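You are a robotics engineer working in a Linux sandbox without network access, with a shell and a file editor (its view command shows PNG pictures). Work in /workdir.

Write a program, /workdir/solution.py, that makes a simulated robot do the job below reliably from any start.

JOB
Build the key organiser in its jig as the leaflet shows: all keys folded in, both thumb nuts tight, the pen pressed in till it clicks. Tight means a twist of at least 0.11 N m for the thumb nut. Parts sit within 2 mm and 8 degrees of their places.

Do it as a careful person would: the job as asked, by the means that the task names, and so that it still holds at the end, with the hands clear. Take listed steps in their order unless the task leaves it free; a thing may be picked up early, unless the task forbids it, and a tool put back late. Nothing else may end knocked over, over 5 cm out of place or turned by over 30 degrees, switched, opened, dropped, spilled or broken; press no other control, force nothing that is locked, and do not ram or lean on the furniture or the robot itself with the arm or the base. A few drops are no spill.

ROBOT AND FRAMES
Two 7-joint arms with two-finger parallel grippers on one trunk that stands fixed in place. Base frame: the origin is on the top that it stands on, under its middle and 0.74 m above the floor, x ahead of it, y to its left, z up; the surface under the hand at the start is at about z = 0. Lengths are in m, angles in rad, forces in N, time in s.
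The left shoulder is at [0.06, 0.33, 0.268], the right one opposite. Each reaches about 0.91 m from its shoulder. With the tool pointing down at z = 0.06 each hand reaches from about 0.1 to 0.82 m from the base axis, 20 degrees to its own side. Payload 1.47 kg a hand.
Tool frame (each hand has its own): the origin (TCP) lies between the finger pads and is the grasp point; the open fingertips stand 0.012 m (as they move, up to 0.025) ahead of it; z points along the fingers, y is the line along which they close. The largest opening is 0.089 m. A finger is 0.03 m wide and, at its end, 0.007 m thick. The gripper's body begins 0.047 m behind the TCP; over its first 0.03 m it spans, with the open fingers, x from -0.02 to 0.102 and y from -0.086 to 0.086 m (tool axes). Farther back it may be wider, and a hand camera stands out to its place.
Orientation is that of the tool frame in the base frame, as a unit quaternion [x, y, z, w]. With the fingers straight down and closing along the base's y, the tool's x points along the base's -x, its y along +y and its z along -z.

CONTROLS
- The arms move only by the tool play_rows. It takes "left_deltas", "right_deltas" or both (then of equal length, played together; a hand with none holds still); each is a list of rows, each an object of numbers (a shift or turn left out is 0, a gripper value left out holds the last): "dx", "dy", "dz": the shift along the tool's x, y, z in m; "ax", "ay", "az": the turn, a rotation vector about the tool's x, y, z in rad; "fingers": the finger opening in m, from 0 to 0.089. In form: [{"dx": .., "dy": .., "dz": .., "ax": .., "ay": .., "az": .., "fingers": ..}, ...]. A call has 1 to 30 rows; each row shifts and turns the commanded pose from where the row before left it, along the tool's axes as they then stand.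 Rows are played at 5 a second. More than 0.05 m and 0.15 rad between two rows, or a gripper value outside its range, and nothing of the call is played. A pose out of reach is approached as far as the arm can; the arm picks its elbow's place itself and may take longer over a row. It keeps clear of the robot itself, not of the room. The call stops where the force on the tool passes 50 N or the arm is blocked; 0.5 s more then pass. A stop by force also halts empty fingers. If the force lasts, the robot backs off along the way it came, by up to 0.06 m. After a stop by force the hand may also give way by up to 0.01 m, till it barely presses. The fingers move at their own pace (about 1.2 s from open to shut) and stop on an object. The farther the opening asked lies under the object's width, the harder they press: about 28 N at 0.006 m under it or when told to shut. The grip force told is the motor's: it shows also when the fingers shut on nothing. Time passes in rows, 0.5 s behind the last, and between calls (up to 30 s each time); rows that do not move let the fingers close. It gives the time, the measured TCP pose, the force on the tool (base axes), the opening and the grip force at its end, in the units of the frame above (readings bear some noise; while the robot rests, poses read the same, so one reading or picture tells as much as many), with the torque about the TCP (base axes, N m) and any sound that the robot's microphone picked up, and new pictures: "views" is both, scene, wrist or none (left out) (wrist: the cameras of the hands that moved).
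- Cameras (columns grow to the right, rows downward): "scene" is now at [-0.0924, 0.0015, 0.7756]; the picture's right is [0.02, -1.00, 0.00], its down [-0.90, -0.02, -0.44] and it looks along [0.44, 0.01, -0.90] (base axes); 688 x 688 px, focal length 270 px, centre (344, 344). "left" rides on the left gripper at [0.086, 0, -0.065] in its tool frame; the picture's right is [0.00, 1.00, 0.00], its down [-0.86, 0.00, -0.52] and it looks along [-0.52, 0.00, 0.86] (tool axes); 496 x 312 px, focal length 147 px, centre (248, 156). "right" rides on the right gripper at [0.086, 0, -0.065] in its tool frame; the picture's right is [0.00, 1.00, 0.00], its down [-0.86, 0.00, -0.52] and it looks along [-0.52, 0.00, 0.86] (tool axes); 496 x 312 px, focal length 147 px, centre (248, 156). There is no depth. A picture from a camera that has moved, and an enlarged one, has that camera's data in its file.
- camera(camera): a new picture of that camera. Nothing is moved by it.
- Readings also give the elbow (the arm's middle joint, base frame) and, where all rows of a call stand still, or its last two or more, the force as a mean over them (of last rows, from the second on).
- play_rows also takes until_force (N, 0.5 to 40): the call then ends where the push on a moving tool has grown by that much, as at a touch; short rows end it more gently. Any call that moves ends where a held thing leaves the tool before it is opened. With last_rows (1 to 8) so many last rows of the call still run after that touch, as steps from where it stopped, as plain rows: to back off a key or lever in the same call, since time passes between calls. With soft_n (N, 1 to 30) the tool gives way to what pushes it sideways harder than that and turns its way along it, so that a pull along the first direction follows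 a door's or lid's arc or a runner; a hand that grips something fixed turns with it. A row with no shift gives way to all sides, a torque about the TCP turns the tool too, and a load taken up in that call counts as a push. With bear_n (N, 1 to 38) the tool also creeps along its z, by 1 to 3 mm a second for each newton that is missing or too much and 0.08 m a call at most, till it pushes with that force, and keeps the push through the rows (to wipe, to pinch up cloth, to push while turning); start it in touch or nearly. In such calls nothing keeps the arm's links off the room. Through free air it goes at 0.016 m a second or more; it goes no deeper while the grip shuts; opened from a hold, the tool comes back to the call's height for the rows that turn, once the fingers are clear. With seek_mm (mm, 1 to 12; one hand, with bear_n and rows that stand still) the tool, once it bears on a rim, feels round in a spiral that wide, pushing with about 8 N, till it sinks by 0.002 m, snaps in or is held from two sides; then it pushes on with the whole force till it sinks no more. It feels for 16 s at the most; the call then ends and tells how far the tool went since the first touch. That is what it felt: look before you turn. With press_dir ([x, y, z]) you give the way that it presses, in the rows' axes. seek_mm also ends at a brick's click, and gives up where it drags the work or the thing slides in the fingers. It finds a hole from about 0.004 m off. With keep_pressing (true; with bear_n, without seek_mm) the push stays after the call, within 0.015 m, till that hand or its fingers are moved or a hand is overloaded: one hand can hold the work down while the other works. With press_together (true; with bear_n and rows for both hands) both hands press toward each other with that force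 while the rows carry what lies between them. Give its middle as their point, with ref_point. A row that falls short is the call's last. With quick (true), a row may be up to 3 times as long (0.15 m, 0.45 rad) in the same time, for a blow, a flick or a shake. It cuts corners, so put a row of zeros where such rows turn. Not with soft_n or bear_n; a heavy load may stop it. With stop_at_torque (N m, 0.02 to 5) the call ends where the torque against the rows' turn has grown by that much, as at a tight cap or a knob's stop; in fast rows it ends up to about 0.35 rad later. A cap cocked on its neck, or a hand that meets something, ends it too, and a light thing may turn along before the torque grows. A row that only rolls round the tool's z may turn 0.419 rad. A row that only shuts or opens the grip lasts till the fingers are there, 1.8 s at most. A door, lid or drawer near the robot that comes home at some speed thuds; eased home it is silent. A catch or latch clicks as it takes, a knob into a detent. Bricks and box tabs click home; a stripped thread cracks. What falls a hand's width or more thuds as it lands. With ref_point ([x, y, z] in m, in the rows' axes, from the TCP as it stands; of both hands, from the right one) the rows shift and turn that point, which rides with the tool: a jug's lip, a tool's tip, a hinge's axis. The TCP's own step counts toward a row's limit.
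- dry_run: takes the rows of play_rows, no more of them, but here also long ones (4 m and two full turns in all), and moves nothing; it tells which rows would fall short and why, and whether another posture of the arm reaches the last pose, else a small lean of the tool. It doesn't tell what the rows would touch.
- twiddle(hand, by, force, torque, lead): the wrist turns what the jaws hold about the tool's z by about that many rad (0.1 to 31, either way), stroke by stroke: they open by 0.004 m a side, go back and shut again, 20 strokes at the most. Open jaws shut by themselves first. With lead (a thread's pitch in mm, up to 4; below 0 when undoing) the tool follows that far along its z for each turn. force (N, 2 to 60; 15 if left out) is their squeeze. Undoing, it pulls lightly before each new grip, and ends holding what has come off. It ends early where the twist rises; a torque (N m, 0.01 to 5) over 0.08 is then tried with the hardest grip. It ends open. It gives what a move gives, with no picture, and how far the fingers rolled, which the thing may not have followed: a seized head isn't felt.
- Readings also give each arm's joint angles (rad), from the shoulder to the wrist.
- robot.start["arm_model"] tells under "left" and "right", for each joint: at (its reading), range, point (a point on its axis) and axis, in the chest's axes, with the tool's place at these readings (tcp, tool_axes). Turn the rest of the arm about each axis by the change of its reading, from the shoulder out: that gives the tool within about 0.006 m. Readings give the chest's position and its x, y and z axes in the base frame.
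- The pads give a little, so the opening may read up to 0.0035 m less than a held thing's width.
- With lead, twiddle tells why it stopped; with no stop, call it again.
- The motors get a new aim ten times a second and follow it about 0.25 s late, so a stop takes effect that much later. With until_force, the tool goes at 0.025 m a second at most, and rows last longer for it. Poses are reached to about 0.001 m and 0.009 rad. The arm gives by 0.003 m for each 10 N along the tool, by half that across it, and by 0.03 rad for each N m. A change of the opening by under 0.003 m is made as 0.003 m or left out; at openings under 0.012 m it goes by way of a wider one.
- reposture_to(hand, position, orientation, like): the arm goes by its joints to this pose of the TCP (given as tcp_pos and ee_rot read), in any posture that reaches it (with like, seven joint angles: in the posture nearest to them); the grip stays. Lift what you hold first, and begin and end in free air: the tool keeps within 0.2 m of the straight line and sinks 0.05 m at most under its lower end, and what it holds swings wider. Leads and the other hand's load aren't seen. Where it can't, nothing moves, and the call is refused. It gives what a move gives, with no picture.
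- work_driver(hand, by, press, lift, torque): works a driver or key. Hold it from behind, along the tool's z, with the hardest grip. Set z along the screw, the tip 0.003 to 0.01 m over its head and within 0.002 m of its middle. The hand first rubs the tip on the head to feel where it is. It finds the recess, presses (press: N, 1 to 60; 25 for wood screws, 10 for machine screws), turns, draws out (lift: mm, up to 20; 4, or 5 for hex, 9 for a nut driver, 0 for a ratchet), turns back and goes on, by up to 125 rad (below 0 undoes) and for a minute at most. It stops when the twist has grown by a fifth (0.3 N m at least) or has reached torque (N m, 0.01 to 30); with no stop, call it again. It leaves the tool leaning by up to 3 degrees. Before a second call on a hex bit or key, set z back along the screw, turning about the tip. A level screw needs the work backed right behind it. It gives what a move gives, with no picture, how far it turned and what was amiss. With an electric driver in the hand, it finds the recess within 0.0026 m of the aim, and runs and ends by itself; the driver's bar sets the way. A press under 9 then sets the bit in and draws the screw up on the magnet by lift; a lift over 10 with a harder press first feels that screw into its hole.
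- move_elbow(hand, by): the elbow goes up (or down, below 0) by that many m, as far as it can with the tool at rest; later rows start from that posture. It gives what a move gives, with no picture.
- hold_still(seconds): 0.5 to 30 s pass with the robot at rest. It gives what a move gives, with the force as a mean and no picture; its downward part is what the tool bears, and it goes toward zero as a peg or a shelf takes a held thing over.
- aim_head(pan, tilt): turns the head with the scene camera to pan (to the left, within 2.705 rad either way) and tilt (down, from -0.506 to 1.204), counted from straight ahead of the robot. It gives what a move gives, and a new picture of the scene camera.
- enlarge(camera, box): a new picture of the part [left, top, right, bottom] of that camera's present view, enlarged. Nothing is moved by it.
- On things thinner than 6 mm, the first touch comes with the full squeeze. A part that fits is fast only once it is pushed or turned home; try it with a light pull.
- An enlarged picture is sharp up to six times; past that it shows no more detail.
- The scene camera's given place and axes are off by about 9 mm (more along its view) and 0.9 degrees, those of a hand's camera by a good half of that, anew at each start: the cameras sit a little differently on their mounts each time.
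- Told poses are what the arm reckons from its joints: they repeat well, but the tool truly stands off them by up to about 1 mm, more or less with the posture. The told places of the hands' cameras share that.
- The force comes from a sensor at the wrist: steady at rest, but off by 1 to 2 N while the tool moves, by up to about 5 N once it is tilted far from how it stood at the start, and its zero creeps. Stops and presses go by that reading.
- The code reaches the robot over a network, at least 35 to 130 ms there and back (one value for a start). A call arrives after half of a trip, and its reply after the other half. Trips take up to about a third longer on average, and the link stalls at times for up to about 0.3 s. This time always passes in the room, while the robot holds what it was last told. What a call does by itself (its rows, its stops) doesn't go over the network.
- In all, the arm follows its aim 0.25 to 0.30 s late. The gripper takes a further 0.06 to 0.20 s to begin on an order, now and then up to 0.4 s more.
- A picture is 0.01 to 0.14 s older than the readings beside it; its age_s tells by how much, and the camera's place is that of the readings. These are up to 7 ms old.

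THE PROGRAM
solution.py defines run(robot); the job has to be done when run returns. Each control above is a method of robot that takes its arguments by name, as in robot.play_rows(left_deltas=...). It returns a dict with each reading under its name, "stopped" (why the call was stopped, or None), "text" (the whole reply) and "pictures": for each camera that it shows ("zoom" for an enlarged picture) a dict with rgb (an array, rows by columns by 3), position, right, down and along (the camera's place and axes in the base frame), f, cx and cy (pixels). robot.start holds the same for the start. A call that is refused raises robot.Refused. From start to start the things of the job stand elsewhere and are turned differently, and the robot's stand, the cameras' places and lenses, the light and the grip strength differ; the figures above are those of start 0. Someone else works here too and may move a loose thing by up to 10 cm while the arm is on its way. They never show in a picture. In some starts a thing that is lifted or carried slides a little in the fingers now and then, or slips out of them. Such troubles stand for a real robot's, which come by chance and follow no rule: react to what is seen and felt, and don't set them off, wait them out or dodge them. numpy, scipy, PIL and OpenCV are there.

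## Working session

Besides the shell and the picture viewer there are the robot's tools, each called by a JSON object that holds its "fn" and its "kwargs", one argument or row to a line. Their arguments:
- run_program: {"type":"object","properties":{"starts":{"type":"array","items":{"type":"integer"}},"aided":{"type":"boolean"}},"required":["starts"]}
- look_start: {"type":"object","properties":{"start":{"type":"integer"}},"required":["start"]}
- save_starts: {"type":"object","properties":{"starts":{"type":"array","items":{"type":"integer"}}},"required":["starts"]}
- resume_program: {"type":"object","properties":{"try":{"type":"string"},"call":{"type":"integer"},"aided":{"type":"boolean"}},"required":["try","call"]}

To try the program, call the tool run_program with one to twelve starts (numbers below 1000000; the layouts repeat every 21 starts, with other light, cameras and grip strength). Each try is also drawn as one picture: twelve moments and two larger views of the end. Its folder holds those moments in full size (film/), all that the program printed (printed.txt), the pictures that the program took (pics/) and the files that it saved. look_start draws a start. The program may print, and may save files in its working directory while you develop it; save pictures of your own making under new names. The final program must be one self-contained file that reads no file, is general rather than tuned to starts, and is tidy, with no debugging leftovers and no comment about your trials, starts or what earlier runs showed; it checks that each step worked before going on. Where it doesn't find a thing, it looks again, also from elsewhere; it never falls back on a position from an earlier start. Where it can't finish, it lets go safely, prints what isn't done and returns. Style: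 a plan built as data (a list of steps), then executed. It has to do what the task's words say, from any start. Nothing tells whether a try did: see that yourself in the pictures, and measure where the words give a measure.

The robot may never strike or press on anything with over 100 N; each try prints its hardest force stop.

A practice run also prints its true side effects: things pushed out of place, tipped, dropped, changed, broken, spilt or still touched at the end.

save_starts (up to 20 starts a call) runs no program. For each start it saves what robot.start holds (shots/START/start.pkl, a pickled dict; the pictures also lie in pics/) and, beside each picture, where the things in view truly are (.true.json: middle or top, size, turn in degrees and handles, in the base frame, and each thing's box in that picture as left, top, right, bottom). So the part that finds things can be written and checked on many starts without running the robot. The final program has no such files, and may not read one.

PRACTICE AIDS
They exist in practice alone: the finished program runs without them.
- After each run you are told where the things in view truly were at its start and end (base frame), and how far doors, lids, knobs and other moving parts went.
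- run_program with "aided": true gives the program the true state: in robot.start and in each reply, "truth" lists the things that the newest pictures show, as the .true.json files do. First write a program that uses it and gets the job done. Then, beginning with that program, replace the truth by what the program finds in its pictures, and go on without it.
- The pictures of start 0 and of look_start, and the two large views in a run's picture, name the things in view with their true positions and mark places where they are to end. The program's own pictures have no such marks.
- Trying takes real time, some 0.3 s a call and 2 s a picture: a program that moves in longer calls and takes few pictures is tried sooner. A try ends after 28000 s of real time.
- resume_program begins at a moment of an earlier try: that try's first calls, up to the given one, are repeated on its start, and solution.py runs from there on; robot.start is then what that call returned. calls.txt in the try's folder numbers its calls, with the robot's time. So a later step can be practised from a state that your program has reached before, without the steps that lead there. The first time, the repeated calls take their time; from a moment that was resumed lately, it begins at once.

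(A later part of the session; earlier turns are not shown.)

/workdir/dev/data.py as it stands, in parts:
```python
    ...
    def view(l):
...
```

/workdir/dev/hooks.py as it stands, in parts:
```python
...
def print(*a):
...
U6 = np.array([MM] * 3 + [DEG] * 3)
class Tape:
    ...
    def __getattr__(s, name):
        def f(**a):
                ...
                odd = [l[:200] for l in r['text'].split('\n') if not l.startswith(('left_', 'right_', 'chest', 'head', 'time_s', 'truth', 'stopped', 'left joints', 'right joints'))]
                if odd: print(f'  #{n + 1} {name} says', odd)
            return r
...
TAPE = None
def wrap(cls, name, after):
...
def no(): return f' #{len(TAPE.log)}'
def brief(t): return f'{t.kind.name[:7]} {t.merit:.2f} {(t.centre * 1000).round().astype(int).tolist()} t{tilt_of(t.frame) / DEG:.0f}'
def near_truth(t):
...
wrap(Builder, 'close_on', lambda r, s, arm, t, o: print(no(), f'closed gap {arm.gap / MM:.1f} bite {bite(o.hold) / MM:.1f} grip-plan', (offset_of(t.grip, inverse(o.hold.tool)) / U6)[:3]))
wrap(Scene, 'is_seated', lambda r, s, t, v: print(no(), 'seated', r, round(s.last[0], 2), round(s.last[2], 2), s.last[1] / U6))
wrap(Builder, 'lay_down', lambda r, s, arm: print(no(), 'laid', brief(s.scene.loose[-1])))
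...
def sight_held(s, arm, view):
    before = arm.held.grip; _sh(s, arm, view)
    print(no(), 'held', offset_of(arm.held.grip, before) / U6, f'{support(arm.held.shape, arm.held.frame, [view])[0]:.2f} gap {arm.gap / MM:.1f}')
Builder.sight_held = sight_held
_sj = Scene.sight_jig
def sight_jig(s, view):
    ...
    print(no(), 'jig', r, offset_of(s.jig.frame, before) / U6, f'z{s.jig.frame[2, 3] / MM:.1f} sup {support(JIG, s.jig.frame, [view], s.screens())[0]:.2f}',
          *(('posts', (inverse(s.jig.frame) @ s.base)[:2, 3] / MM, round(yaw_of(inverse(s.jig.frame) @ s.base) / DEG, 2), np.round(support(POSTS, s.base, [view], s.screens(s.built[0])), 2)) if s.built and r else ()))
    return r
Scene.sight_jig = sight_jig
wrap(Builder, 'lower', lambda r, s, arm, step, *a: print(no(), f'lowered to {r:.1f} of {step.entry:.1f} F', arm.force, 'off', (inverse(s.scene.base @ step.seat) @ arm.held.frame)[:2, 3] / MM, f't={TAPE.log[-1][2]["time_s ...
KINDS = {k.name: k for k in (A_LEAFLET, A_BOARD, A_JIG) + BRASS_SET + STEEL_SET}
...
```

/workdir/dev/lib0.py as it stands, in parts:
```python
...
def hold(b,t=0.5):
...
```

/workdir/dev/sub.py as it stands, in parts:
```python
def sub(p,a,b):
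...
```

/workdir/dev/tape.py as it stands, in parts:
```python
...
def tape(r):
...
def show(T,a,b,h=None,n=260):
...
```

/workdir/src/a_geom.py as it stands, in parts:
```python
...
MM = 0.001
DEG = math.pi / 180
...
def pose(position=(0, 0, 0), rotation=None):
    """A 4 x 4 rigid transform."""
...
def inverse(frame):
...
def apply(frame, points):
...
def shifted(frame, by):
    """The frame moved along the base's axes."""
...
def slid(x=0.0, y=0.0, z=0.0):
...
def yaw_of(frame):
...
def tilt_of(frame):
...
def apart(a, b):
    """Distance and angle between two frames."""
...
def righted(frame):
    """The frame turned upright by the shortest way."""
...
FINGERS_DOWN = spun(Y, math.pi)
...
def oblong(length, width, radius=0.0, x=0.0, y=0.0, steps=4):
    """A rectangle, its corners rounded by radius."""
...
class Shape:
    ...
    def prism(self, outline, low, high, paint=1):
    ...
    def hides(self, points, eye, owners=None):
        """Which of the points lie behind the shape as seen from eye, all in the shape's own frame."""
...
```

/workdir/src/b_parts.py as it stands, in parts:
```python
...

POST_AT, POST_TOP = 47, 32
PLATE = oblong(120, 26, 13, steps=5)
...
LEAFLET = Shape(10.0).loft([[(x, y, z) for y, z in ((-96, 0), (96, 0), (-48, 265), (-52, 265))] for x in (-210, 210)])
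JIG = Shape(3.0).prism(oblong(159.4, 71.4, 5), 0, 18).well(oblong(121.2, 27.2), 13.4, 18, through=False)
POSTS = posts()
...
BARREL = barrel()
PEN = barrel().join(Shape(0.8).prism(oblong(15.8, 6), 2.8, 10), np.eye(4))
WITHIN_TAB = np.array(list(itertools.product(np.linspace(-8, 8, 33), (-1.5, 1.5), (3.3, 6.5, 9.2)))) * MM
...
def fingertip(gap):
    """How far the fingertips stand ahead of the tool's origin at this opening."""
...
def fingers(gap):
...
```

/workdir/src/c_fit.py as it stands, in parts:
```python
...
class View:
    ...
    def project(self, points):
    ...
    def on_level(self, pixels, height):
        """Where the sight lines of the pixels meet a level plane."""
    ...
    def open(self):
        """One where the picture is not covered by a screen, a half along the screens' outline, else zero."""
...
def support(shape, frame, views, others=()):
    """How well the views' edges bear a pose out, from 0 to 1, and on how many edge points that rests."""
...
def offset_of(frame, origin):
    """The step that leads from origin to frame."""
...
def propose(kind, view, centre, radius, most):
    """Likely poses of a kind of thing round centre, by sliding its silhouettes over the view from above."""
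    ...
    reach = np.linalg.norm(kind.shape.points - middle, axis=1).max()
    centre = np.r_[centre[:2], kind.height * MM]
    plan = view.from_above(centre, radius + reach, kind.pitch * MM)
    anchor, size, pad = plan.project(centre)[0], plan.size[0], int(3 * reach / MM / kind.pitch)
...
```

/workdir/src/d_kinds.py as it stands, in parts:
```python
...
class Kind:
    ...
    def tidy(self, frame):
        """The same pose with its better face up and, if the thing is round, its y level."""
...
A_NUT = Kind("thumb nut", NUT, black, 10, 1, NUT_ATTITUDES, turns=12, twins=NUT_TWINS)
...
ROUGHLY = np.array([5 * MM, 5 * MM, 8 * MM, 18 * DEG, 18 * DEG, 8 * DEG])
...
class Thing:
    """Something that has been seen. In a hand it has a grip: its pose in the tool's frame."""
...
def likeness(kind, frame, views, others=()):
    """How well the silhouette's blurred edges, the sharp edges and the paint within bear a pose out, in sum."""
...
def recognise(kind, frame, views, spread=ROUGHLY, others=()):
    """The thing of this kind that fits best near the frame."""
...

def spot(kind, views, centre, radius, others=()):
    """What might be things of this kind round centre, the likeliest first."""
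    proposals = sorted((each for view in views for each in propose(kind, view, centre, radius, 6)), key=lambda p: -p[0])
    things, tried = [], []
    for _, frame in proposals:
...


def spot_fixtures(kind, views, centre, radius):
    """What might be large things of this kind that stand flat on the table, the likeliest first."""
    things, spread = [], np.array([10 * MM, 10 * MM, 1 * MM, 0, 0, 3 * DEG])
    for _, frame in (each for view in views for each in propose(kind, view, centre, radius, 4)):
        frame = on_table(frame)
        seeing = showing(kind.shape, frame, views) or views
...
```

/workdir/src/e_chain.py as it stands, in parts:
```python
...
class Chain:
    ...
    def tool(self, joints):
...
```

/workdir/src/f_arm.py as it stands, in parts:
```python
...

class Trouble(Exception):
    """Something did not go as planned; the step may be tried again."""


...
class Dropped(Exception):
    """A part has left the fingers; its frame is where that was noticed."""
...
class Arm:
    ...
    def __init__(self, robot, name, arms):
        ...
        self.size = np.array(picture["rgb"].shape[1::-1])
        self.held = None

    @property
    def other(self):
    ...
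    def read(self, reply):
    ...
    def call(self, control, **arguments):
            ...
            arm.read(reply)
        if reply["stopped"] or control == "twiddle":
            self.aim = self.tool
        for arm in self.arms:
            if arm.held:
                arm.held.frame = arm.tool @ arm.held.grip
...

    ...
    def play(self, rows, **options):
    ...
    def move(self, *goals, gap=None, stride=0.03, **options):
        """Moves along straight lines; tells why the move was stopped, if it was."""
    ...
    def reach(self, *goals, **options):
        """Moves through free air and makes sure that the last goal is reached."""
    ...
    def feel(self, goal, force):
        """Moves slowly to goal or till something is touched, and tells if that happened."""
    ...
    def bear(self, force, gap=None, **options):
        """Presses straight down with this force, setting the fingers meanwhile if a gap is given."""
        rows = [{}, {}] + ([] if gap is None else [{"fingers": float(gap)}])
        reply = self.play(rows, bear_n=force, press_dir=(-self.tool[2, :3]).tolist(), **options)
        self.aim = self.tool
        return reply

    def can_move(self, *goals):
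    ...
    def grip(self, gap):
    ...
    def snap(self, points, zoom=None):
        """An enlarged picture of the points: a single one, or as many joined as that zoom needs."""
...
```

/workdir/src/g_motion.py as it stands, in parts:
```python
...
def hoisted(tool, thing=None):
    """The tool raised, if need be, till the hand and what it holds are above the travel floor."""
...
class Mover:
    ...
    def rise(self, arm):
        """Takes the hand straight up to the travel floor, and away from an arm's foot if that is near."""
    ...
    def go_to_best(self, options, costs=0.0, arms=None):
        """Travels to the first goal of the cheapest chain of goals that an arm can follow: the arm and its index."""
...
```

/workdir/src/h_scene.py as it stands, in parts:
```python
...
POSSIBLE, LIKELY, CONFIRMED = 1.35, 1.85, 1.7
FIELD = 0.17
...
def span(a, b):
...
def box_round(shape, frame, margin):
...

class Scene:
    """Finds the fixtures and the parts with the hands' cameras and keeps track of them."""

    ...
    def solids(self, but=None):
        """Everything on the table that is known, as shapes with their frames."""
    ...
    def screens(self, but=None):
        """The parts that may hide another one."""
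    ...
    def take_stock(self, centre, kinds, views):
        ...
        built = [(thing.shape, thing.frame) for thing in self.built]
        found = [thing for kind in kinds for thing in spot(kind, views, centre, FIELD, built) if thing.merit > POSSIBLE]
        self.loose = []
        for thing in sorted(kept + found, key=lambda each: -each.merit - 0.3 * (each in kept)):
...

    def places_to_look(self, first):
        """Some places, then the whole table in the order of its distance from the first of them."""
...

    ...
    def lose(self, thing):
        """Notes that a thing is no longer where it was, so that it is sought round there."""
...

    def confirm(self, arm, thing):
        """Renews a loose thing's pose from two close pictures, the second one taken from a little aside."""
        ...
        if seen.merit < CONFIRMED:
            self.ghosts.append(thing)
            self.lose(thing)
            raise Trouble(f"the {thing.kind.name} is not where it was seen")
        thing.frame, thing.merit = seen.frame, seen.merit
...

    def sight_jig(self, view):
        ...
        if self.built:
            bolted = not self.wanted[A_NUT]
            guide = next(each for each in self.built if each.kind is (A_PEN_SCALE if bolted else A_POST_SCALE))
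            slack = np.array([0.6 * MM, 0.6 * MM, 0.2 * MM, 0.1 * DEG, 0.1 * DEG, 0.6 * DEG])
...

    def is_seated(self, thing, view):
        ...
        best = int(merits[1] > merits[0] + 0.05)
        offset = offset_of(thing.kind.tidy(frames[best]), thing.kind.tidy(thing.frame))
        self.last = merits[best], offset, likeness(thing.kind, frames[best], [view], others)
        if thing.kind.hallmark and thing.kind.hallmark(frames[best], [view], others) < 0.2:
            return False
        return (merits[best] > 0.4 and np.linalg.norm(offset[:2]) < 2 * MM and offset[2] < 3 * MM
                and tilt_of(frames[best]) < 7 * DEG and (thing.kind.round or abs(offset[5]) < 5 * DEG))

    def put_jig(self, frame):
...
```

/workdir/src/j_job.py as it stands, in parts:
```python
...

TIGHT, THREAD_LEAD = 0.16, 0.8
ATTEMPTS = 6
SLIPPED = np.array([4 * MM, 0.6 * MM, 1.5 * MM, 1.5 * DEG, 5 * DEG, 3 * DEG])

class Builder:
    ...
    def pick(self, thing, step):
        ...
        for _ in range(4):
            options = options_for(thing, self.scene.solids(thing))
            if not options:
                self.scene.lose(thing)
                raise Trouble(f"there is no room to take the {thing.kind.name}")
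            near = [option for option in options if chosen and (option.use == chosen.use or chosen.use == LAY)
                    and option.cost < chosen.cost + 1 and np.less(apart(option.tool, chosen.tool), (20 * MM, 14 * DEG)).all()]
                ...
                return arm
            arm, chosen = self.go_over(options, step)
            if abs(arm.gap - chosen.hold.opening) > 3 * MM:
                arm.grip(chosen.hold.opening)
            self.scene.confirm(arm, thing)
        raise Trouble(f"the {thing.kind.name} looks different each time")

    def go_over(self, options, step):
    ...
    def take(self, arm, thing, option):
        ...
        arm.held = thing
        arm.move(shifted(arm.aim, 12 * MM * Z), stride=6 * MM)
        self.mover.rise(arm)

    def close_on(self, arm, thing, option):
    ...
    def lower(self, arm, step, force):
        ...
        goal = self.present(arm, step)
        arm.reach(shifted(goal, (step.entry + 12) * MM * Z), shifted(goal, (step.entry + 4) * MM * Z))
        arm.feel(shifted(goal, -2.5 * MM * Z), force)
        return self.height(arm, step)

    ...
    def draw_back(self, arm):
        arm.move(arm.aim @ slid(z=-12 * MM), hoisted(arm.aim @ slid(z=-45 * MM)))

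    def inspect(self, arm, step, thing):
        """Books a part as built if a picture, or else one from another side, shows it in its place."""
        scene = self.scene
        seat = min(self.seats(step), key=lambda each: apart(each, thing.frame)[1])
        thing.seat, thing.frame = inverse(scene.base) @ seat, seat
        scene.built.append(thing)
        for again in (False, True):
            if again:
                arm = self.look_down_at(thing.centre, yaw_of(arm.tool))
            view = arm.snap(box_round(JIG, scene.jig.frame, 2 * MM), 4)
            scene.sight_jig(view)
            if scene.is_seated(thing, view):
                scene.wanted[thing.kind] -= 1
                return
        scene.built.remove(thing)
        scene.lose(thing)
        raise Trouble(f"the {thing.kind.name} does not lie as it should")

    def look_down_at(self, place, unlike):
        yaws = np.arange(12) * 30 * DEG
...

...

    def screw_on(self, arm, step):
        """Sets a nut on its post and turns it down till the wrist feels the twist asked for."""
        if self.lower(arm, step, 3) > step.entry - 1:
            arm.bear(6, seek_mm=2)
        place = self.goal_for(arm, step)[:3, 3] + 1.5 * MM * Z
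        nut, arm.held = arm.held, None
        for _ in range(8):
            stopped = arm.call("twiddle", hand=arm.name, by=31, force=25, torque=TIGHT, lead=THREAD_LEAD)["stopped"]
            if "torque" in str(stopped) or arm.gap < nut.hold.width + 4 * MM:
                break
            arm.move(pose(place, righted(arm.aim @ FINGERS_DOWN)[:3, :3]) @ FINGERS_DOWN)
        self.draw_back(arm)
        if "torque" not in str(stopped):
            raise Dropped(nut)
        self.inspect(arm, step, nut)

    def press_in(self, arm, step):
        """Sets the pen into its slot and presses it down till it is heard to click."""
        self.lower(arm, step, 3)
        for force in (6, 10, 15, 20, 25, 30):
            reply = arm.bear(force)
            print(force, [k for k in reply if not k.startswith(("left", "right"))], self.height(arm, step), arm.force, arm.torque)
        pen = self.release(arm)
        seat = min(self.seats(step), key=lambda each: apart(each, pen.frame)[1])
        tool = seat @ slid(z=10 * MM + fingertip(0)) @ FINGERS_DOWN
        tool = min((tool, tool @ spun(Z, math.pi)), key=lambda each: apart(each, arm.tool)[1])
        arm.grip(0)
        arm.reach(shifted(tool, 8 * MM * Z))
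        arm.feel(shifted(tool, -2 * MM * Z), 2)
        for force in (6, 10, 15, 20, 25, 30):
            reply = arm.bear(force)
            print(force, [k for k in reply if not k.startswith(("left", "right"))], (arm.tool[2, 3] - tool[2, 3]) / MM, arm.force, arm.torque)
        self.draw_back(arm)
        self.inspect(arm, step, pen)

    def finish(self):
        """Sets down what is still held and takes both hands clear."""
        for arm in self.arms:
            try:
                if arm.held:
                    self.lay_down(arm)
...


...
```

{"fn": "resume_program", "kwargs": {
  "try": "019_start18",
  "call": 304,
  "aided": true
}}

```text
start 18: the program ran to its end; ended at 737 s after 58 calls; force stops 0; side effects: none; picture: runs/022_start18/film.png
truly, at the start (base frame, m): key jig middle [0.39, 0.131, 0.009], turned -113.0 degrees; post scale middle [0.475, 0.378, 0.023], turned -14.0 degrees; brass door key middle [0.328, 0.41, 0.017], turned -89.0 degrees; brass door key middle [0.283, 0.409, 0.017], turned -89.0 degrees; steel door key middle [0.33, -0.132, 0.017], turned -90.0 degrees; steel door key middle [0.285, -0.132, 0.017], turned -90.0 degrees; liner plate middle [0.378, 0.383, 0.017], turned -89.0 degrees; spacer ring middle [0.33, 0.334, 0.018], turned -89.0 degrees; spacer ring middle [0.285, 0.333, 0.018], turned -89.0 degrees; pen scale middle [0.43, -0.16, 0.02], turned -90.0 degrees; thumb nut middle [0.281, -0.184, 0.014], turned -175.0 degrees; thumb nut middle [0.329, -0.254, 0.008], turned 68.0 degrees; mini pen middle [0.237, -0.096, 0.003], turned 83.0 degrees; key organiser parts board middle [0.358, 0.383, 0.009], turned -89.0 degrees; key organiser leaflet middle [0.581, 0.104, 0.133],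 turned -89.0 degrees; key organiser parts board middle [0.36, -0.16, 0.008], turned -90.0 degrees
truly, at the end (base frame, m): key jig middle [0.39, 0.131, 0.009], turned -113.0 degrees; post scale middle [0.39, 0.13, 0.029], turned -113.0 degrees; liner plate middle [0.39, 0.129, 0.023], turned -113.0 degrees; pen scale middle [0.391, 0.129, 0.034], turned -113.0 degrees; thumb nut middle [0.409, 0.174, 0.044], turned 138.0 degrees; thumb nut middle [0.372, 0.087, 0.044], turned 146.0 degrees; mini pen middle [0.39, 0.127, 0.042], turned -113.0 degrees; key organiser parts board middle [0.36, -0.16, 0.008], turned -90.0 degrees; key organiser leaflet middle [0.581, 0.104, 0.133], turned -89.0 degrees
END NOT DONE: press the pen in till it clicks
```

```bash
cd /workdir; cut -c1-330 runs/022_start18/log.txt
```

```text
STEP 11
 #2 over right pass cost 4.0 w62 lean0 floor [ 0.89 -0.37  0.04  2.85  0.02  0.67  1.02]
 #7 confirm right pen 2.34 [237, -95, 3] t90 84 err [-0.11  0.92 -0.16] t90 y83.0
 #10 closed gap 62.4 bite 1.3 grip-plan [-0.19  0.    0.45]
 #22 closed gap 5.9 bite 3.5 grip-plan [ 0.02  0.11 -0.23]
 #25 handed over
 #30 held [-3.35 -0.42  2.43 -0.19 -0.39 -0.4 ] 0.56 gap 5.9
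 #30 jig True [ 0.66  0.33  0.1  -0.28 -0.09 -0.14] z0.4 sup 0.73 posts [-0.79 -0.39] 0.73 [0. 0.]
 #32 lowered to -1.6 of 4.5 F [0.4 0.9 0.6] off [-0.01 -0.22] t=694.0
6 ['stopped', 'text', 'time_s', 'chest position', 'chest axes', 'head pan, tilt', 'truth', 'pictures'] -1.9162751865624965 [-1.4  2.1  6.8] [-0.18  0.18 -0.06]
10 ['stopped', 'text', 'time_s', 'chest position', 'chest axes', 'head pan, tilt', 'truth', 'pictures'] -2.3134483775421875 [-1.2  3.4  8.9] [-0.21  0.19 -0.05]
15 ['stopped', 'text', 'time_s', 'chest position', 'chest axes', 'head pan, tilt', 'truth', 'pictures'] -2.6162751865625027 [-4.1  5.2 16.6] [-0.14  0.24 -0.09]
20 ['stopped', 'text', 'time_s', 'chest position', 'chest axes', 'head pan, tilt', 'truth', 'pictures'] -2.6134014232595257 [-5.9  4.6 20.8] [-0.11  0.3  -0.11]
25 ['stopped', 'text', 'time_s', 'chest position', 'chest axes', 'head pan, tilt', 'truth', 'pictures'] -2.705711164809596 [-7.8  5.7 25.8] [-0.08  0.32 -0.1 ]
30 ['stopped', 'text', 'time_s', 'chest position', 'chest axes', 'head pan, tilt', 'truth', 'pictures'] -2.805711164809599 [-9.9  7.  30.9] [-0.04  0.37 -0.08]
the left hand did not get to its goal: None
 #49 stock ['pen 1.80 [488, -75, 13] t152']
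the place is out of reach
 #56 stock ['pen 1.92 [478, -24, 32] t149']
the place is out of reach
the place is out of reach
the place is out of reach
the place is out of reach
NOT DONE: press the pen in till it clicks
rss 306 calls 58 cpu 25 time 737.3
```

```bash
cd /workdir; export OMP_NUM_THREADS=1; python3 - <<'E'
exec(open('/workdir/dev/tape.py').read()); T=tape('022_start18')
show(T,26,44)
for n in (39,40,41,42):
    a=T['log'][n-1][1]; print(n,[{k:round(v*1000,1) for k,v in r.items()} for r in a['left_deltas']])
for n in (30,32,38,39,42): print(n,[e for e in T['log'][n-1][2].get('truth',[]) if 'pen' in e['name']])
T=tape('021_start18')
for n in (36,37,40):
    a=T['log'][n-1][1]; print(n,[{k:round(v*1000,1) for k,v in r.items()} for r in a['left_deltas']])
for n in (30,39): print(n,[e for e in T['log'][n-1][2].get('truth',[]) if 'pen' in e['name']])
E
tail -30 runs/022_start18/calls.txt | cut -c1-200
```

```text
26 reposture_to l 0 {} 690.0 [421.  138.8  98.2] F [0.2, 0.6, 0.2] T [-0.06, 0.02, 0.0] g 5.9 
31 play_rows l 3 {} 692.3 [388.9 127.3  76.5] F [0.2, 0.6, 0.4] T [-0.07, 0.03, 0.0] g 5.9 
32 play_rows l 4 {'until_force': 3} 694.0 [388.9 127.1  66.2] F [0.4, 0.9, 0.6] T [-0.09, 0.05, 0.01] g 5.9 stopped in row 4 (left hand): the force on the tool changed by as much as was asked; the commanded pose now lies on the row's line, as far along as the tool got
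33 play_rows l 2 {'bear_n': 6, 'press_dir': [-0.009429416339922862, 0.003325088925634375, 0.9999500136962475]} 695.0 [389.4 126.8  65.9] F [-1.4, 2.1, 6.8] T [-0.18, 0.18, -0.06] g 5.9 
34 play_rows l 2 {'bear_n': 10, 'press_dir': [-0.016645116351685127, 0.003338630841102787, 0.9998558864385135]} 696.0 [389.5 126.9  65.5] F [-1.2, 3.4, 8.9] T [-0.21, 0.19, -0.05] g 5.9 
35 play_rows l 2 {'bear_n': 15, 'press_dir': [-0.016088645675500942, 0.006112804664466269, 0.9998518835804941]} 697.0 [389.7 126.7  65.2] F [-4.1, 5.2, 16.6] T [-0.14, 0.24, -0.09] g 5.9 
36 play_rows l 2 {'bear_n': 20, 'press_dir': [-0.016645116351685127, 0.003338630841102787, 0.9998558864385135]} 698.0 [389.9 126.6  65.2] F [-5.9, 4.6, 20.8] T [-0.11, 0.3, -0.11] g 5.9 
37 play_rows l 2 {'bear_n': 25, 'press_dir': [-0.01607566525167738, 0.006133398414838581, 0.9998519662483045]} 699.0 [390.3 126.3  65.1] F [-7.8, 5.7, 25.8] T [-0.08, 0.32, -0.1] g 5.9 
38 play_rows l 2 {'bear_n': 30, 'press_dir': [-0.013303325831457864, 0.0055733933483370825, 0.9998959739934984]} 700.0 [390.4 126.2  65. ] F [-9.9, 7.0, 30.9] T [-0.04, 0.37, -0.08] g 5.9 
39 play_rows l 1 {} 702.1 [390.1 126.4  65.1] F [0.3, 0.6, 0.4] T [-0.06, 0.04, 0.01] g 15.9 
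40 play_rows l 3 {} 703.3 [388.3 127.6  97. ] F [0.2, 0.6, 0.5] T [-0.06, 0.03, 0.0] g 15.9 
41 play_rows l 1 {} 704.5 [388.4 127.6  96.9] F [0.3, 0.6, 0.3] T [-0.07, 0.04, 0.0] g 0.0 
42 play_rows l 2 {} 705.6 [390.7 128.8  73.3] F [-4.4, 1.6, 17.5] T [-0.24, 0.23, -0.05] g 0.0 
43 play_rows l 1 {} 706.4 [388.4 131.   79.1] F [0.2, 0.7, 0.2] T [-0.08, 0.02, 0.01] g 0.0 
44 reposture_to r 0 {} 708.2 [ 359.5 -170.2  235.1] F [-0.3, 0.5, 0.1] T [-0.07, -0.06, 0.0] g 74.5 
39 [{'fingers': 16.0}]
40 [{'dx': 0.0, 'dy': -0.0, 'dz': -12.0, 'ax': 0.0, 'ay': 0.0, 'az': 0.0}, {'dx': 0.0, 'dy': 0.0, 'dz': -16.5, 'ax': 0.0, 'ay': 0.0, 'az': 0.0}, {'dx': 0.0, 'dy': 0.0, 'dz': -16.5, 'ax': 0.0, 'ay': 0.0, 'az': 0.0}]
41 [{'fingers': 0.0}]
42 [{'dx': -1.6, 'dy': 0.7, 'dz': 15.6, 'ax': -3.4, 'ay': -6.1, 'az': -3.4}, {'dx': -1.5, 'dy': 0.7, 'dz': 15.7, 'ax': -3.4, 'ay': -6.1, 'az': -3.4}]
30 [{'name': 'pen scale', 'centre': [0.39, 0.13, 0.034], 'size': [0.12, 0.026, 0.008], 'yaw': -113.0, 'tilt': 0, 'foot_top_z': [0.03, 0.038]}, {'name': 'mini pen', 'centre': [0.421, 0.139, 0.075], 'size': [0.062, 0.006, 0.013], 'yaw': -113.0, 'tilt': 2, 'foot_top_z': [0.068, 0.082]}]
32 [{'name': 'pen scale', 'centre': [0.39, 0.13, 0.034], 'size': [0.12, 0.026, 0.008], 'yaw': -113.0, 'tilt': 0, 'foot_top_z': [0.03, 0.038]}, {'name': 'mini pen', 'centre': [0.389, 0.127, 0.043], 'size': [0.062, 0.006, 0.013], 'yaw': -113.0, 'tilt': 2, 'foot_top_z': [0.035, 0.051]}]
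38 [{'name': 'pen scale', 'centre': [0.391, 0.129, 0.033], 'size': [0.12, 0.026, 0.008], 'yaw': -113.0, 'tilt': 1, 'foot_top_z': [0.029, 0.038]}, {'name': 'mini pen', 'centre': [0.39, 0.126, 0.042], 'size': [0.062, 0.006, 0.013], 'yaw': -113.0, 'tilt': 4, 'foot_top_z': [0.033, 0.05]}]
39 [{'name': 'pen scale', 'centre': [0.391, 0.129, 0.034], 'size': [0.12, 0.026, 0.008], 'yaw': -113.0, 'tilt': 0, 'foot_top_z': [0.03, 0.038]}, {'name': 'mini pen', 'centre': [0.39, 0.126, 0.042], 'size': [0.062, 0.006, 0.013], 'yaw': -113.0, 'tilt': 4, 'foot_top_z': [0.033, 0.051]}]
42 [{'name': 'pen scale', 'centre': [0.391, 0.129, 0.034], 'size': [0.12, 0.026, 0.008], 'yaw': -113.0, 'tilt': 0, 'foot_top_z': [0.029, 0.038]}, {'name': 'mini pen', 'centre': [0.391, 0.126, 0.042], 'size': [0.062, 0.006, 0.013], 'yaw': -113.0, 'tilt': 7, 'foot_top_z': [0.033, 0.051]}]
36 [{'fingers': 16.0}]
37 [{'dx': -0.0, 'dy': 0.0, 'dz': -12.0, 'ax': 0.0, 'ay': 0.0, 'az': 0.0}, {'dx': 0.0, 'dy': 0.0, 'dz': -16.5, 'ax': 0.0, 'ay': 0.0, 'az': 0.0}, {'dx': 0.0, 'dy': 0.0, 'dz': -16.5, 'ax': 0.0, 'ay': 0.0, 'az': 0.0}]
40 [{'dx': 1.5, 'dy': -0.1, 'dz': -20.8, 'ax': 0.0, 'ay': 0.0, 'az': 0.0}, {'dx': 1.5, 'dy': -0.1, 'dz': -20.8, 'ax': 0.0, 'ay': 0.0, 'az': 0.0}]
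30 [{'name': 'pen scale', 'centre': [0.39, 0.13, 0.034], 'size': [0.12, 0.026, 0.008], 'yaw': -113.0, 'tilt': 0, 'foot_top_z': [0.03, 0.038]}, {'name': 'mini pen', 'centre': [0.421, 0.14, 0.075], 'size': [0.062, 0.006, 0.013], 'yaw': -113.0, 'tilt': 3, 'foot_top_z': [0.067, 0.083]}]
39 [{'name': 'pen scale', 'centre': [0.391, 0.129, 0.034], 'size': [0.12, 0.026, 0.008], 'yaw': -113.0, 'tilt': 0, 'foot_top_z': [0.03, 0.038]}, {'name': 'mini pen', 'centre': [0.391, 0.13, 0.041], 'size': [0.062, 0.006, 0.013], 'yaw': -113.0, 'tilt': 0, 'foot_top_z': [0.034, 0.047]}]
333 690.2 s enlarge
334 690.3 s enlarge
335 692.3 s play_rows
336 694.0 s play_rows
337 695.0 s play_rows
338 696.0 s play_rows
339 697.0 s play_rows
340 698.0 s play_rows
341 699.0 s play_rows
342 700.0 s play_rows
343 702.1 s play_rows
344 703.3 s play_rows
345 704.5 s play_rows
346 705.6 s play_rows
347 706.4 s play_rows
348 708.2 s reposture_to
349 708.3 s enlarge
350 708.4 s enlarge
351 712.7 s reposture_to
352 712.8 s enlarge
353 712.9 s enlarge
354 719.8 s reposture_to
355 719.9 s enlarge
356 720.0 s enlarge
357 722.6 s reposture_to
358 724.5 s reposture_to
359 724.6 s enlarge
360 724.7 s enlarge
361 735.7 s play_rows
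362 737.3 s play_rows
```

```bash
cd /workdir; export OMP_NUM_THREADS=1; python3 - <<'E'
exec(open('/workdir/dev/tape.py').read()); T=tape('022_start18')
show(T,8,13)
for n in (10,11,12):
    a=T['log'][n-1][1]; print(n,[{k:round(v*1000,1) for k,v in r.items()} for r in a['right_deltas']])
E
cat > solution.py <<'E'
import numpy as np
from scipy.spatial.transform import Rotation as R
def run(robot):
    s = robot.start
    rot = R.from_quat(s['left_ee_rot']).as_matrix()
    x = rot[:, 0] * (1, 1, 0); x /= np.linalg.norm(x); z = np.array([0, 0, -1.])
    q = R.from_matrix(np.c_[x, np.cross(z, x), z]).as_quat().tolist()
    def say(tag, r):
        print(tag, r['time_s'], r['left_tcp_pos'], r['left_ft_force'], r['left_ft_torque'], r['stopped'], [k for k in r if not k.startswith(('left', 'right', 'chest', 'head'))],
              [(e['centre'], e['tilt'], e['foot_top_z']) for e in r.get('truth', []) if e['name'] == 'mini pen'])
        print([l for l in r['text'].split('\n') if not l.startswith(('left', 'right', 'chest', 'head', 'time', 'truth'))])
    say('up', robot.reposture_to(hand='left', position=[0.391, 0.130, 0.085], orientation=q, like=s['left_joint angles']))
    say('shut', robot.play_rows(left_deltas=[{'fingers': 0}], views='wrist'))
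    say('feel', robot.play_rows(left_deltas=[{'dz': 0.003}] * 7, until_force=2, views='wrist'))
    for f in (4, 8, 12, 16, 22, 30, 38):
        say(f, robot.play_rows(left_deltas=[{}, {}, {}], bear_n=f, views='wrist'))
    say('back', robot.play_rows(left_deltas=[{'dz': -0.02}] * 2, views='wrist'))
E
```

```text
8 play_rows r 2 {} 664.0 [236.5 -96.3  32.9] F [-0.1, 0.6, 0.5] T [-0.07, -0.03, 0.0] g 74.8 
9 play_rows r 6 {'until_force': 3} 665.8 [236.7 -96.   17.5] F [-0.1, 0.5, 0.6] T [-0.07, -0.02, 0.0] g 74.8 
10 play_rows r 3 {'bear_n': 4, 'press_dir': [-0.0022006641968325227, -0.0038916377758700473, 0.9999900060663178]} 667.8 [236.5 -95.5  20.6] F [0.9, 1.6, 2.8] T [-0.13, 0.0, 0.01] g 62.4 
11 play_rows r 3 {} 669.0 [236.  -96.5  30.8] F [-0.1, 0.4, 0.1] T [-0.05, -0.03, 0.0] g 62.4 
12 play_rows r 2 {} 670.2 [236.5 -96.2  90.6] F [-0.3, 0.4, 0.0] T [-0.06, -0.06, 0.0] g 62.4 
13 reposture_to r 0 {} 673.0 [318.6  -9.8 215.3] F [-0.2, 0.4, 0.2] T [-0.09, -0.03, -0.05] g 62.4 
10 [{}, {}, {'fingers': 0.0}]
11 [{'dx': 0.0, 'dy': -0.0, 'dz': -4.0, 'ax': 0.0, 'ay': 0.0, 'az': 0.0}, {'dx': 0.0, 'dy': -0.0, 'dz': -4.0, 'ax': 0.0, 'ay': 0.0, 'az': 0.0}, {'dx': 0.0, 'dy': -0.0, 'dz': -4.0, 'ax': 0.0, 'ay': 0.0, 'az': 0.0}]
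12 [{'dx': 0.1, 'dy': -0.0, 'dz': -29.7, 'ax': 0.0, 'ay': 0.0, 'az': 0.0}, {'dx': 0.1, 'dy': -0.0, 'dz': -29.7, 'ax': 0.0, 'ay': 0.0, 'az': 0.0}]
```

{"fn": "resume_program", "kwargs": {
  "try": "021_start18",
  "call": 341,
  "aided": true
}}

```text
start 18: the program ran to its end; ended at 716 s after 11 calls; force stops 0; side effects: none; picture: runs/023_start18/film.png
truly, at the start (base frame, m): key jig middle [0.39, 0.131, 0.009], turned -113.0 degrees; post scale middle [0.475, 0.378, 0.023], turned -14.0 degrees; brass door key middle [0.328, 0.41, 0.017], turned -89.0 degrees; brass door key middle [0.283, 0.409, 0.017], turned -89.0 degrees; steel door key middle [0.33, -0.132, 0.017], turned -90.0 degrees; steel door key middle [0.285, -0.132, 0.017], turned -90.0 degrees; liner plate middle [0.378, 0.383, 0.017], turned -89.0 degrees; spacer ring middle [0.33, 0.334, 0.018], turned -89.0 degrees; spacer ring middle [0.285, 0.333, 0.018], turned -89.0 degrees; pen scale middle [0.43, -0.16, 0.02], turned -90.0 degrees; thumb nut middle [0.281, -0.184, 0.014], turned -175.0 degrees; thumb nut middle [0.329, -0.254, 0.008], turned 68.0 degrees; mini pen middle [0.237, -0.096, 0.003], turned 83.0 degrees; key organiser parts board middle [0.358, 0.383, 0.009], turned -89.0 degrees; key organiser leaflet middle [0.581, 0.104, 0.133], turned -89.0 degrees; key organiser parts board middle [0.36, -0.16, 0.008], turned -90.0 degrees
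truly, at the end (base frame, m): key jig middle [0.39, 0.131, 0.009], turned -113.0 degrees; post scale middle [0.39, 0.13, 0.029], turned -113.0 degrees; liner plate middle [0.39, 0.129, 0.023], turned -113.0 degrees; pen scale middle [0.391, 0.129, 0.034], turned -113.0 degrees; thumb nut middle [0.372, 0.087, 0.044], turned 146.0 degrees; mini pen middle [0.391, 0.13, 0.04], turned -113.0 degrees; key organiser leaflet middle [0.581, 0.104, 0.133], turned -89.0 degrees; key organiser parts board middle [0.358, 0.383, 0.009], turned -89.0 degrees; key organiser parts board middle [0.36, -0.16, 0.008], turned -90.0 degrees
up 702.9 [0.3916, 0.1293, 0.085] [0.1, 0.7, 0.2] [-0.08, 0.01, 0.0] None ['stopped', 'text', 'time_s', 'truth', 'pictures'] [([0.391, 0.13, 0.041], 0, [0.034, 0.047])]
[]
shut 704.1 [0.3916, 0.1293, 0.0849] [0.2, 0.7, 0.4] [-0.09, 0.02, -0.01] None ['stopped', 'text', 'time_s', 'truth', 'pictures'] [([0.391, 0.13, 0.041], 0, [0.034, 0.047])]
[]
feel 706.0 [0.3916, 0.1301, 0.0718] [0.1, 0.7, 1.1] [-0.06, 0.01, 0.0] stopped in row 7 (left hand): the force on the tool changed by as much as was asked; the commanded pose now lies on the row's line, as far along as the tool got ['stopped', 'text', 'time_s', 'stopped in row 7 (left hand)', 'truth', 'pictures'] [([0.391, 0.13, 0.041], 0, [0.034, 0.047])]
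["stopped in row 7 (left hand): the force on the tool changed by as much as was asked; the commanded pose now lies on the row's line, as far along as the tool got"]
4 707.2 [0.3918, 0.13, 0.0716] [-1.0, 1.5, 4.7] [-0.02, 0.06, 0.0] None ['stopped', 'text', 'time_s', 'truth', 'pictures'] [([0.392, 0.13, 0.041], 0, [0.034, 0.047])]
[]
8 708.4 [0.392, 0.1299, 0.0715] [-3.4, 2.9, 9.8] [-0.01, 0.13, -0.02] None ['stopped', 'text', 'time_s', 'truth', 'pictures'] [([0.392, 0.13, 0.041], 0, [0.034, 0.047])]
[]
12 709.6 [0.3919, 0.1299, 0.0714] [-2.7, 3.6, 11.4] [0.01, 0.1, -0.01] None ['stopped', 'text', 'time_s', 'truth', 'pictures'] [([0.392, 0.13, 0.041], 0, [0.034, 0.047])]
[]
16 710.9 [0.392, 0.1299, 0.0713] [-4.4, 4.8, 16.3] [0.02, 0.17, -0.02] None ['stopped', 'text', 'time_s', 'truth', 'pictures'] [([0.392, 0.13, 0.041], 1, [0.034, 0.047])]
[]
22 712.1 [0.392, 0.1296, 0.0705] [-7.0, 6.3, 21.6] [0.11, 0.23, -0.01] None ['stopped', 'text', 'time_s', 'heard', 'truth', 'pictures'] [([0.391, 0.13, 0.04], 1, [0.033, 0.046])]
['heard: snap']
30 713.3 [0.3921, 0.1295, 0.0704] [-10.2, 8.1, 30.8] [0.17, 0.37, -0.01] None ['stopped', 'text', 'time_s', 'truth', 'pictures'] [([0.392, 0.13, 0.04], 1, [0.033, 0.046])]
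[]
38 714.5 [0.3925, 0.1293, 0.0704] [-12.8, 10.1, 38.2] [0.16, 0.48, -0.02] None ['stopped', 'text', 'time_s', 'truth', 'pictures'] [([0.392, 0.13, 0.04], 2, [0.033, 0.046])]
[]
back 715.5 [0.3909, 0.13, 0.094] [0.2, 0.8, 0.4] [-0.1, 0.02, 0.0] None ['stopped', 'text', 'time_s', 'truth', 'pictures'] [([0.391, 0.13, 0.04], 0, [0.033, 0.046])]
[]
```

```bash
cd /workdir; export OMP_NUM_THREADS=1
python3 - <<'E'
exec(open('/workdir/dev/sub.py').read())
s=open('src/j_job.py').read()
a=s.index('    def inspect(self, arm, step, thing):'); b=s.index('    def look_down_at')
s=s[:a]+'''    def inspect(self, arm, step, thing):
        """Books a part as built if a picture, or else two from different sides, show it in its place."""
        scene, views = self.scene, []
        scene.book(thing, min(self.seats(step), key=lambda each: apart(each, thing.frame)[1]))
        for _ in range(2):
            arm = self.look_down_at(thing.centre, yaw_of(arm.tool)) if views else arm
            views.append(arm.snap(box_round(JIG, scene.jig.frame, 2 * MM), 4))
            scene.sight_jig(views[-1])
            if scene.is_seated(thing, views[-1]):
                return
        seen = recognise(thing.kind, thing.frame, views, ROUGHLY, scene.screens(thing))
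        if seen.merit < CONFIRMED or not any(lies_at(seen, seat) for seat in self.seats(step)):
            scene.unbook(thing, seen)
            raise Trouble(f"the {thing.kind.name} does not lie as it should")

'''+s[b:]
a=s.index('    def screw_on('); b=s.index('    def finish(')
s=s[:a]+'''    def screw_on(self, arm, step):
        """Sets a nut on its post and turns it down till the wrist feels the twist asked for."""
        if not self.scene.is_threaded(arm.held) and self.lower(arm, step, 3) > step.entry - 1:
            arm.bear(6, seek_mm=2)
        place = self.goal_for(arm, step)[:3, 3] + 1.5 * MM * Z
        nut, arm.held = arm.held, None
        for _ in range(8):
            stopped = arm.call("twiddle", hand=arm.name, by=31, force=25, torque=TIGHT, lead=THREAD_LEAD)["stopped"]
            if "torque" in str(stopped) or arm.gap < nut.hold.width + 4 * MM:
                break
            arm.move(pose(place, righted(arm.aim @ FINGERS_DOWN)[:3, :3]) @ FINGERS_DOWN)
        self.draw_back(arm)
        if "torque" not in str(stopped):
            raise Dropped(nut)
        self.inspect(arm, step, nut)

    def press_in(self, arm, step):
        """Presses the pen into its slot till it clicks: by its tab, and failing that with shut fingers."""
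        arm.clicked = False
        if self.lower(arm, step, 3) > step.entry + 4:
            arm.move(shifted(arm.aim, 10 * MM * Z))
            raise Trouble("the pen came down on a nut")
        arm.bear(PRESSES[0], seek_mm=3)
        pen = self.release(arm)
        if not arm.clicked:
            self.inspect(arm, step, pen)
            if not self.push_home(pen):
                self.scene.unbook(pen, pen)
                raise Trouble("the pen did not click")

    def push_home(self, pen):
        """Presses on the tab of the pen in its slot, ever harder, and tells if it clicked."""
        tools = [pen.frame @ spin @ slid(z=TAB_TOP * MM + fingertip(0)) @ FINGERS_DOWN for spin in pen.kind.turns]
        arm, index = self.mover.go_to_best([[hoisted(tool), tool] for tool in tools])
        arm.grip(0)
        arm.reach(shifted(tools[index], 8 * MM * Z))
        arm.feel(shifted(tools[index], -2 * MM * Z), 2)
        arm.clicked = False
        for force in PRESSES:
            if not arm.clicked:
                arm.bear(force)
        self.draw_back(arm)
        return arm.clicked

'''+s[b:]
open('src/j_job.py','w').write(s)
sub('j_job.py','TIGHT, THREAD_LEAD = 0.16, 0.8\n','TIGHT, THREAD_LEAD = 0.16, 0.8\nPRESSES = 24, 30, 36\n')
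sub('j_job.py','''        arm.reach(shifted(goal, (step.entry + 12) * MM * Z), shifted(goal, (step.entry + 4) * MM * Z))
''','''        arm.reach(shifted(goal, (step.entry + 13) * MM * Z))
''')
sub('j_job.py','''        arm.move(shifted(arm.aim, 12 * MM * Z), stride=6 * MM)
        self.mover.rise(arm)
''','''        if not self.scene.is_threaded(thing):
            arm.move(shifted(arm.aim, 12 * MM * Z), stride=6 * MM)
            self.mover.rise(arm)
''')
sub('j_job.py','''            options = options_for(thing, self.scene.solids(thing))
            if not options:
                self.scene.lose(thing)
                raise Trouble(f"there is no room to take the {thing.kind.name}")
''','''            options = options_for(thing, self.scene.solids(thing))
            if not options:
                self.scene.doubt(thing)
                raise Trouble(f"there is no room to take the {thing.kind.name}")
''')
sub('j_job.py','''            arm, chosen = self.go_over(options, step)
''','''            try:
                arm, chosen = self.go_over(options, step)
            except Trouble:
                self.scene.doubt(thing)
                raise
''')
sub('j_job.py','''        arm.move(arm.aim @ slid(z=-12 * MM), hoisted(arm.aim @ slid(z=-45 * MM)))''','''        arm.move(arm.tool @ slid(z=-12 * MM), hoisted(arm.tool @ slid(z=-45 * MM)))''')
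sub('h_scene.py','''            self.ghosts.append(thing)
            self.lose(thing)
''','''            self.doubt(thing)
''')
sub('h_scene.py','''    def confirm(self''','''    def doubt(self, thing):
        """Notes that a thing may have been a mistake, so that a faint likeness there is passed over."""
        self.ghosts.append(thing)
        self.lose(thing)

    def book(self, thing, frame):
        """Counts a part as built, at this pose."""
        thing.seat, thing.frame = inverse(self.base) @ frame, frame
        self.built.append(thing)
        self.wanted[thing.kind] -= 1

    def unbook(self, thing, seen):
        """Counts a part as loose again: as it was seen, if that is sure."""
        self.built.remove(thing)
        self.wanted[thing.kind] += 1
        if seen.merit > LIKELY:
            self.loose.append(seen)
        else:
            self.lose(thing)

    def is_threaded(self, thing):
        """Whether a thing is a nut that sits on a post, and so may not be lifted."""
        x, y, z = apply(inverse(self.base), thing.centre) / MM if thing.kind is A_NUT else (0, 0, 0)
        return math.hypot(abs(x) - POST_AT, y) < 3 and z < POST_TOP + 7 and tilt_of(thing.frame) < 15 * DEG

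    def confirm(self''')
sub('h_scene.py','''            bolted = not self.wanted[A_NUT]
''','''            bolted = not self.wanted[A_NUT]
''')
sub('h_scene.py','''        offset = offset_of(thing.kind.tidy(frames[best]), thing.kind.tidy(thing.frame))
        self.last = merits[best], offset, likeness(thing.kind, frames[best], [view], others)
        if thing.kind.hallmark and thing.kind.hallmark(frames[best], [view], others) < 0.2:
            return False
        return (merits[best] > 0.4 and np.linalg.norm(offset[:2]) < 2 * MM and offset[2] < 3 * MM
                and tilt_of(frames[best]) < 7 * DEG and (thing.kind.round or abs(offset[5]) < 5 * DEG))
''','''        if thing.kind.hallmark and thing.kind.hallmark(frames[best], [view], others) < 0.2:
            return False
        return merits[best] > 0.4 and lies_at(Thing(thing.kind, frames[best]), thing.frame)
''')
sub('h_scene.py','''class Scene:''','''def lies_at(thing, seat):
    offset = offset_of(thing.frame, seat)
    return (np.linalg.norm(offset[:2]) < 2 * MM and offset[2] < 3 * MM and tilt_of(thing.frame) < 7 * DEG
            and (thing.kind.round or abs(offset[5]) < 5 * DEG))


class Scene:''')
sub('h_scene.py','''        found = [thing for kind in kinds for thing in spot(kind, views, centre, FIELD, built) if thing.merit > POSSIBLE]
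''','''        found = [thing for kind in kinds for thing in spot(kind, views, centre, FIELD, built)]
        if self.built and span(centre, self.jig.centre) < FIELD:
            top = max(thing.centre[2] for thing in self.built) + 4 * MM
            found += [thing for kind in kinds for thing in spot(kind, views, self.jig.centre, 70 * MM, built, top)]
        found = [thing for thing in found if thing.merit > POSSIBLE and not self.is_print(thing, views)]
''')
sub('h_scene.py','''    def places_to_look(''','''    def is_print(self, thing, views):
        """Whether a thing is seen against the leaflet, which bears pictures of all the parts."""
        behind = [(view.on_level(view.project(thing.centre[None])[0], MM), view.camera[:3, 3]) for view in views]
        return any(LEAFLET.hides(apply(inverse(leaflet.frame), point), apply(inverse(leaflet.frame), eye))[0]
                   for leaflet in self.mover.standing for point, eye in behind)

    def places_to_look(''')
sub('d_kinds.py','''def spot(kind, views, centre, radius, others=()):
    """What might be things of this kind round centre, the likeliest first."""
    proposals = sorted((each for view in views for each in propose(kind, view, centre, radius, 6)), key=lambda p: -p[0])
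''','''def spot(kind, views, centre, radius, others=(), height=None):
    """What might be things of this kind round centre, the likeliest first."""
    centre = np.r_[centre[:2], height or kind.height * MM]
    proposals = sorted((each for view in views for each in propose(kind, view, centre, radius, 6)), key=lambda p: -p[0])
''')
sub('d_kinds.py','''    things, spread = [], np.array([10 * MM, 10 * MM, 1 * MM, 0, 0, 3 * DEG])
''','''    things, spread = [], np.array([10 * MM, 10 * MM, 1 * MM, 0, 0, 3 * DEG])
    centre = np.r_[centre[:2], kind.height * MM]
''')
sub('c_fit.py','''    centre = np.r_[centre[:2], kind.height * MM]
''','')
sub('b_parts.py','POST_AT, POST_TOP = 47, 32','POST_AT, POST_TOP, TAB_TOP = 47, 32, 10')
sub('b_parts.py','prism(oblong(15.8, 6), 2.8, 10)','prism(oblong(15.8, 6), 2.8, TAB_TOP)')
sub('f_arm.py','''        self.held = None

    @property''','''        self.held, self.clicked = None, False

    @property''')
sub('f_arm.py','''        if reply["stopped"] or control == "twiddle":
            self.aim = self.tool
''','''        if reply["stopped"] or control == "twiddle":
            self.aim = self.tool
        self.clicked |= any(sound in str(reply.get("heard")) for sound in ("snap", "click"))
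''')
sub('f_arm.py','''        reply = self.play(rows, bear_n=force, press_dir=(-self.tool[2, :3]).tolist(), **options)
        self.aim = self.tool
        return reply
''','''        self.play(rows, bear_n=force, press_dir=(-self.tool[2, :3]).tolist(), **options)
        self.aim = shifted(self.tool, -GIVE * max(self.force[2], 0) * Z)
''')
sub('f_arm.py','''class Trouble(Exception):''','''GIVE = 0.43 * MM


class Trouble(Exception):''')
h=open('dev/hooks.py').read()
h=h.replace('''wrap(Scene, 'is_seated', lambda r, s, t, v: print(no(), 'seated', r, round(s.last[0], 2), round(s.last[2], 2), s.last[1] / U6))''',
'''def _lies(r, t, seat):
    f = __import__('sys')._getframe(2)
    if 'merits' in f.f_locals: print(no(), 'lies', r, np.round(f.f_locals['merits'], 2), offset_of(t.kind.tidy(t.frame), t.kind.tidy(seat)) / U6)
wrap(__import__('sys').modules[__name__], 'lies_at', _lies) if __name__ in __import__('sys').modules else None
wrap(Scene, 'is_seated', lambda r, s, t, v: print(no(), 'seated', r, near_truth(t)))
wrap(Scene, 'unbook', lambda r, s, t, seen: print(no(), 'unbooked', brief(seen), near_truth(seen)))
wrap(Arm, 'bear', lambda r, arm, f, gap=None, **o: gap is None and print(no(), 'bore', f, o, arm.tool[:3, 3] / MM, arm.force, arm.held and near_truth(arm.held)))''')
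h=h.replace('''wrap(__import__('sys').modules[__name__], 'lies_at', _lies) if __name__ in __import__('sys').modules else None
''','''_la = lies_at
def lies_at(t, seat):
    r = _la(t, seat); _lies(r, t, seat); return r
''')
h=h.replace('''gap {arm.gap / MM:.1f}')
Builder.sight_held''','''gap {arm.gap / MM:.1f}', near_truth(arm.held))
Builder.sight_held''')
h=h.replace(''', np.round(support(POSTS, s.base, [view], s.screens(s.built[0])), 2))''',')')
h=h.replace("if odd: print","odd = [l for l in odd if not l.startswith('stopped in row')]\n                if odd: print")
h=h.replace('''f't={TAPE.log[-1][2]["time_s"]}'))''','''f't={TAPE.log[-1][2]["time_s"]}', near_truth(arm.held)))''')
open('dev/hooks.py','w').write(h)
E
grep -n "propose(" src/*.py dev/*.py | cut -c1-160; python3 dev/build.py dev/hooks.py 019_start18:11
```

```text
src/c_fit.py:279:def propose(kind, view, centre, radius, most):
src/d_kinds.py:212:    proposals = sorted((each for view in views for each in propose(kind, view, centre, radius, 6)), key=lambda p: -p[0])
src/d_kinds.py:226:    for _, frame in (each for view in views for each in propose(kind, view, centre, radius, 4)):
resume 019_start18 call 304
2306 lines
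```

{"fn": "resume_program", "kwargs": {
  "try": "019_start18",
  "call": 304,
  "aided": true
}}

```text
start 18: the program ran to its end; ended at 740 s after 59 calls; force stops 0; side effects: none; picture: runs/024_start18/film.png
truly, at the start (base frame, m): key jig middle [0.39, 0.131, 0.009], turned -113.0 degrees; post scale middle [0.475, 0.378, 0.023], turned -14.0 degrees; brass door key middle [0.328, 0.41, 0.017], turned -89.0 degrees; brass door key middle [0.283, 0.409, 0.017], turned -89.0 degrees; steel door key middle [0.33, -0.132, 0.017], turned -90.0 degrees; steel door key middle [0.285, -0.132, 0.017], turned -90.0 degrees; liner plate middle [0.378, 0.383, 0.017], turned -89.0 degrees; spacer ring middle [0.33, 0.334, 0.018], turned -89.0 degrees; spacer ring middle [0.285, 0.333, 0.018], turned -89.0 degrees; pen scale middle [0.43, -0.16, 0.02], turned -90.0 degrees; thumb nut middle [0.281, -0.184, 0.014], turned -175.0 degrees; thumb nut middle [0.329, -0.254, 0.008], turned 68.0 degrees; mini pen middle [0.237, -0.096, 0.003], turned 83.0 degrees; key organiser parts board middle [0.358, 0.383, 0.009], turned -89.0 degrees; key organiser leaflet middle [0.581, 0.104, 0.133], turned -89.0 degrees; key organiser parts board middle [0.36, -0.16, 0.008], turned -90.0 degrees
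truly, at the end (base frame, m): key jig middle [0.39, 0.131, 0.009], turned -113.0 degrees; post scale middle [0.39, 0.13, 0.029], turned -113.0 degrees; liner plate middle [0.39, 0.129, 0.023], turned -113.0 degrees; pen scale middle [0.391, 0.129, 0.034], turned -113.0 degrees; thumb nut middle [0.409, 0.174, 0.044], turned 138.0 degrees; thumb nut middle [0.372, 0.087, 0.044], turned 146.0 degrees; mini pen middle [0.391, 0.131, 0.04], turned -113.0 degrees; key organiser leaflet middle [0.581, 0.104, 0.133], turned -89.0 degrees; key organiser parts board middle [0.358, 0.383, 0.009], turned -89.0 degrees; key organiser parts board middle [0.36, -0.16, 0.008], turned -90.0 degrees
END  #55 bore 24 {'seek_mm': 3} [389.9 128.   63.1] [-0.8 -0.5  1.2] err [-0.86 -0.49  3.43] t0 y-113.0
```

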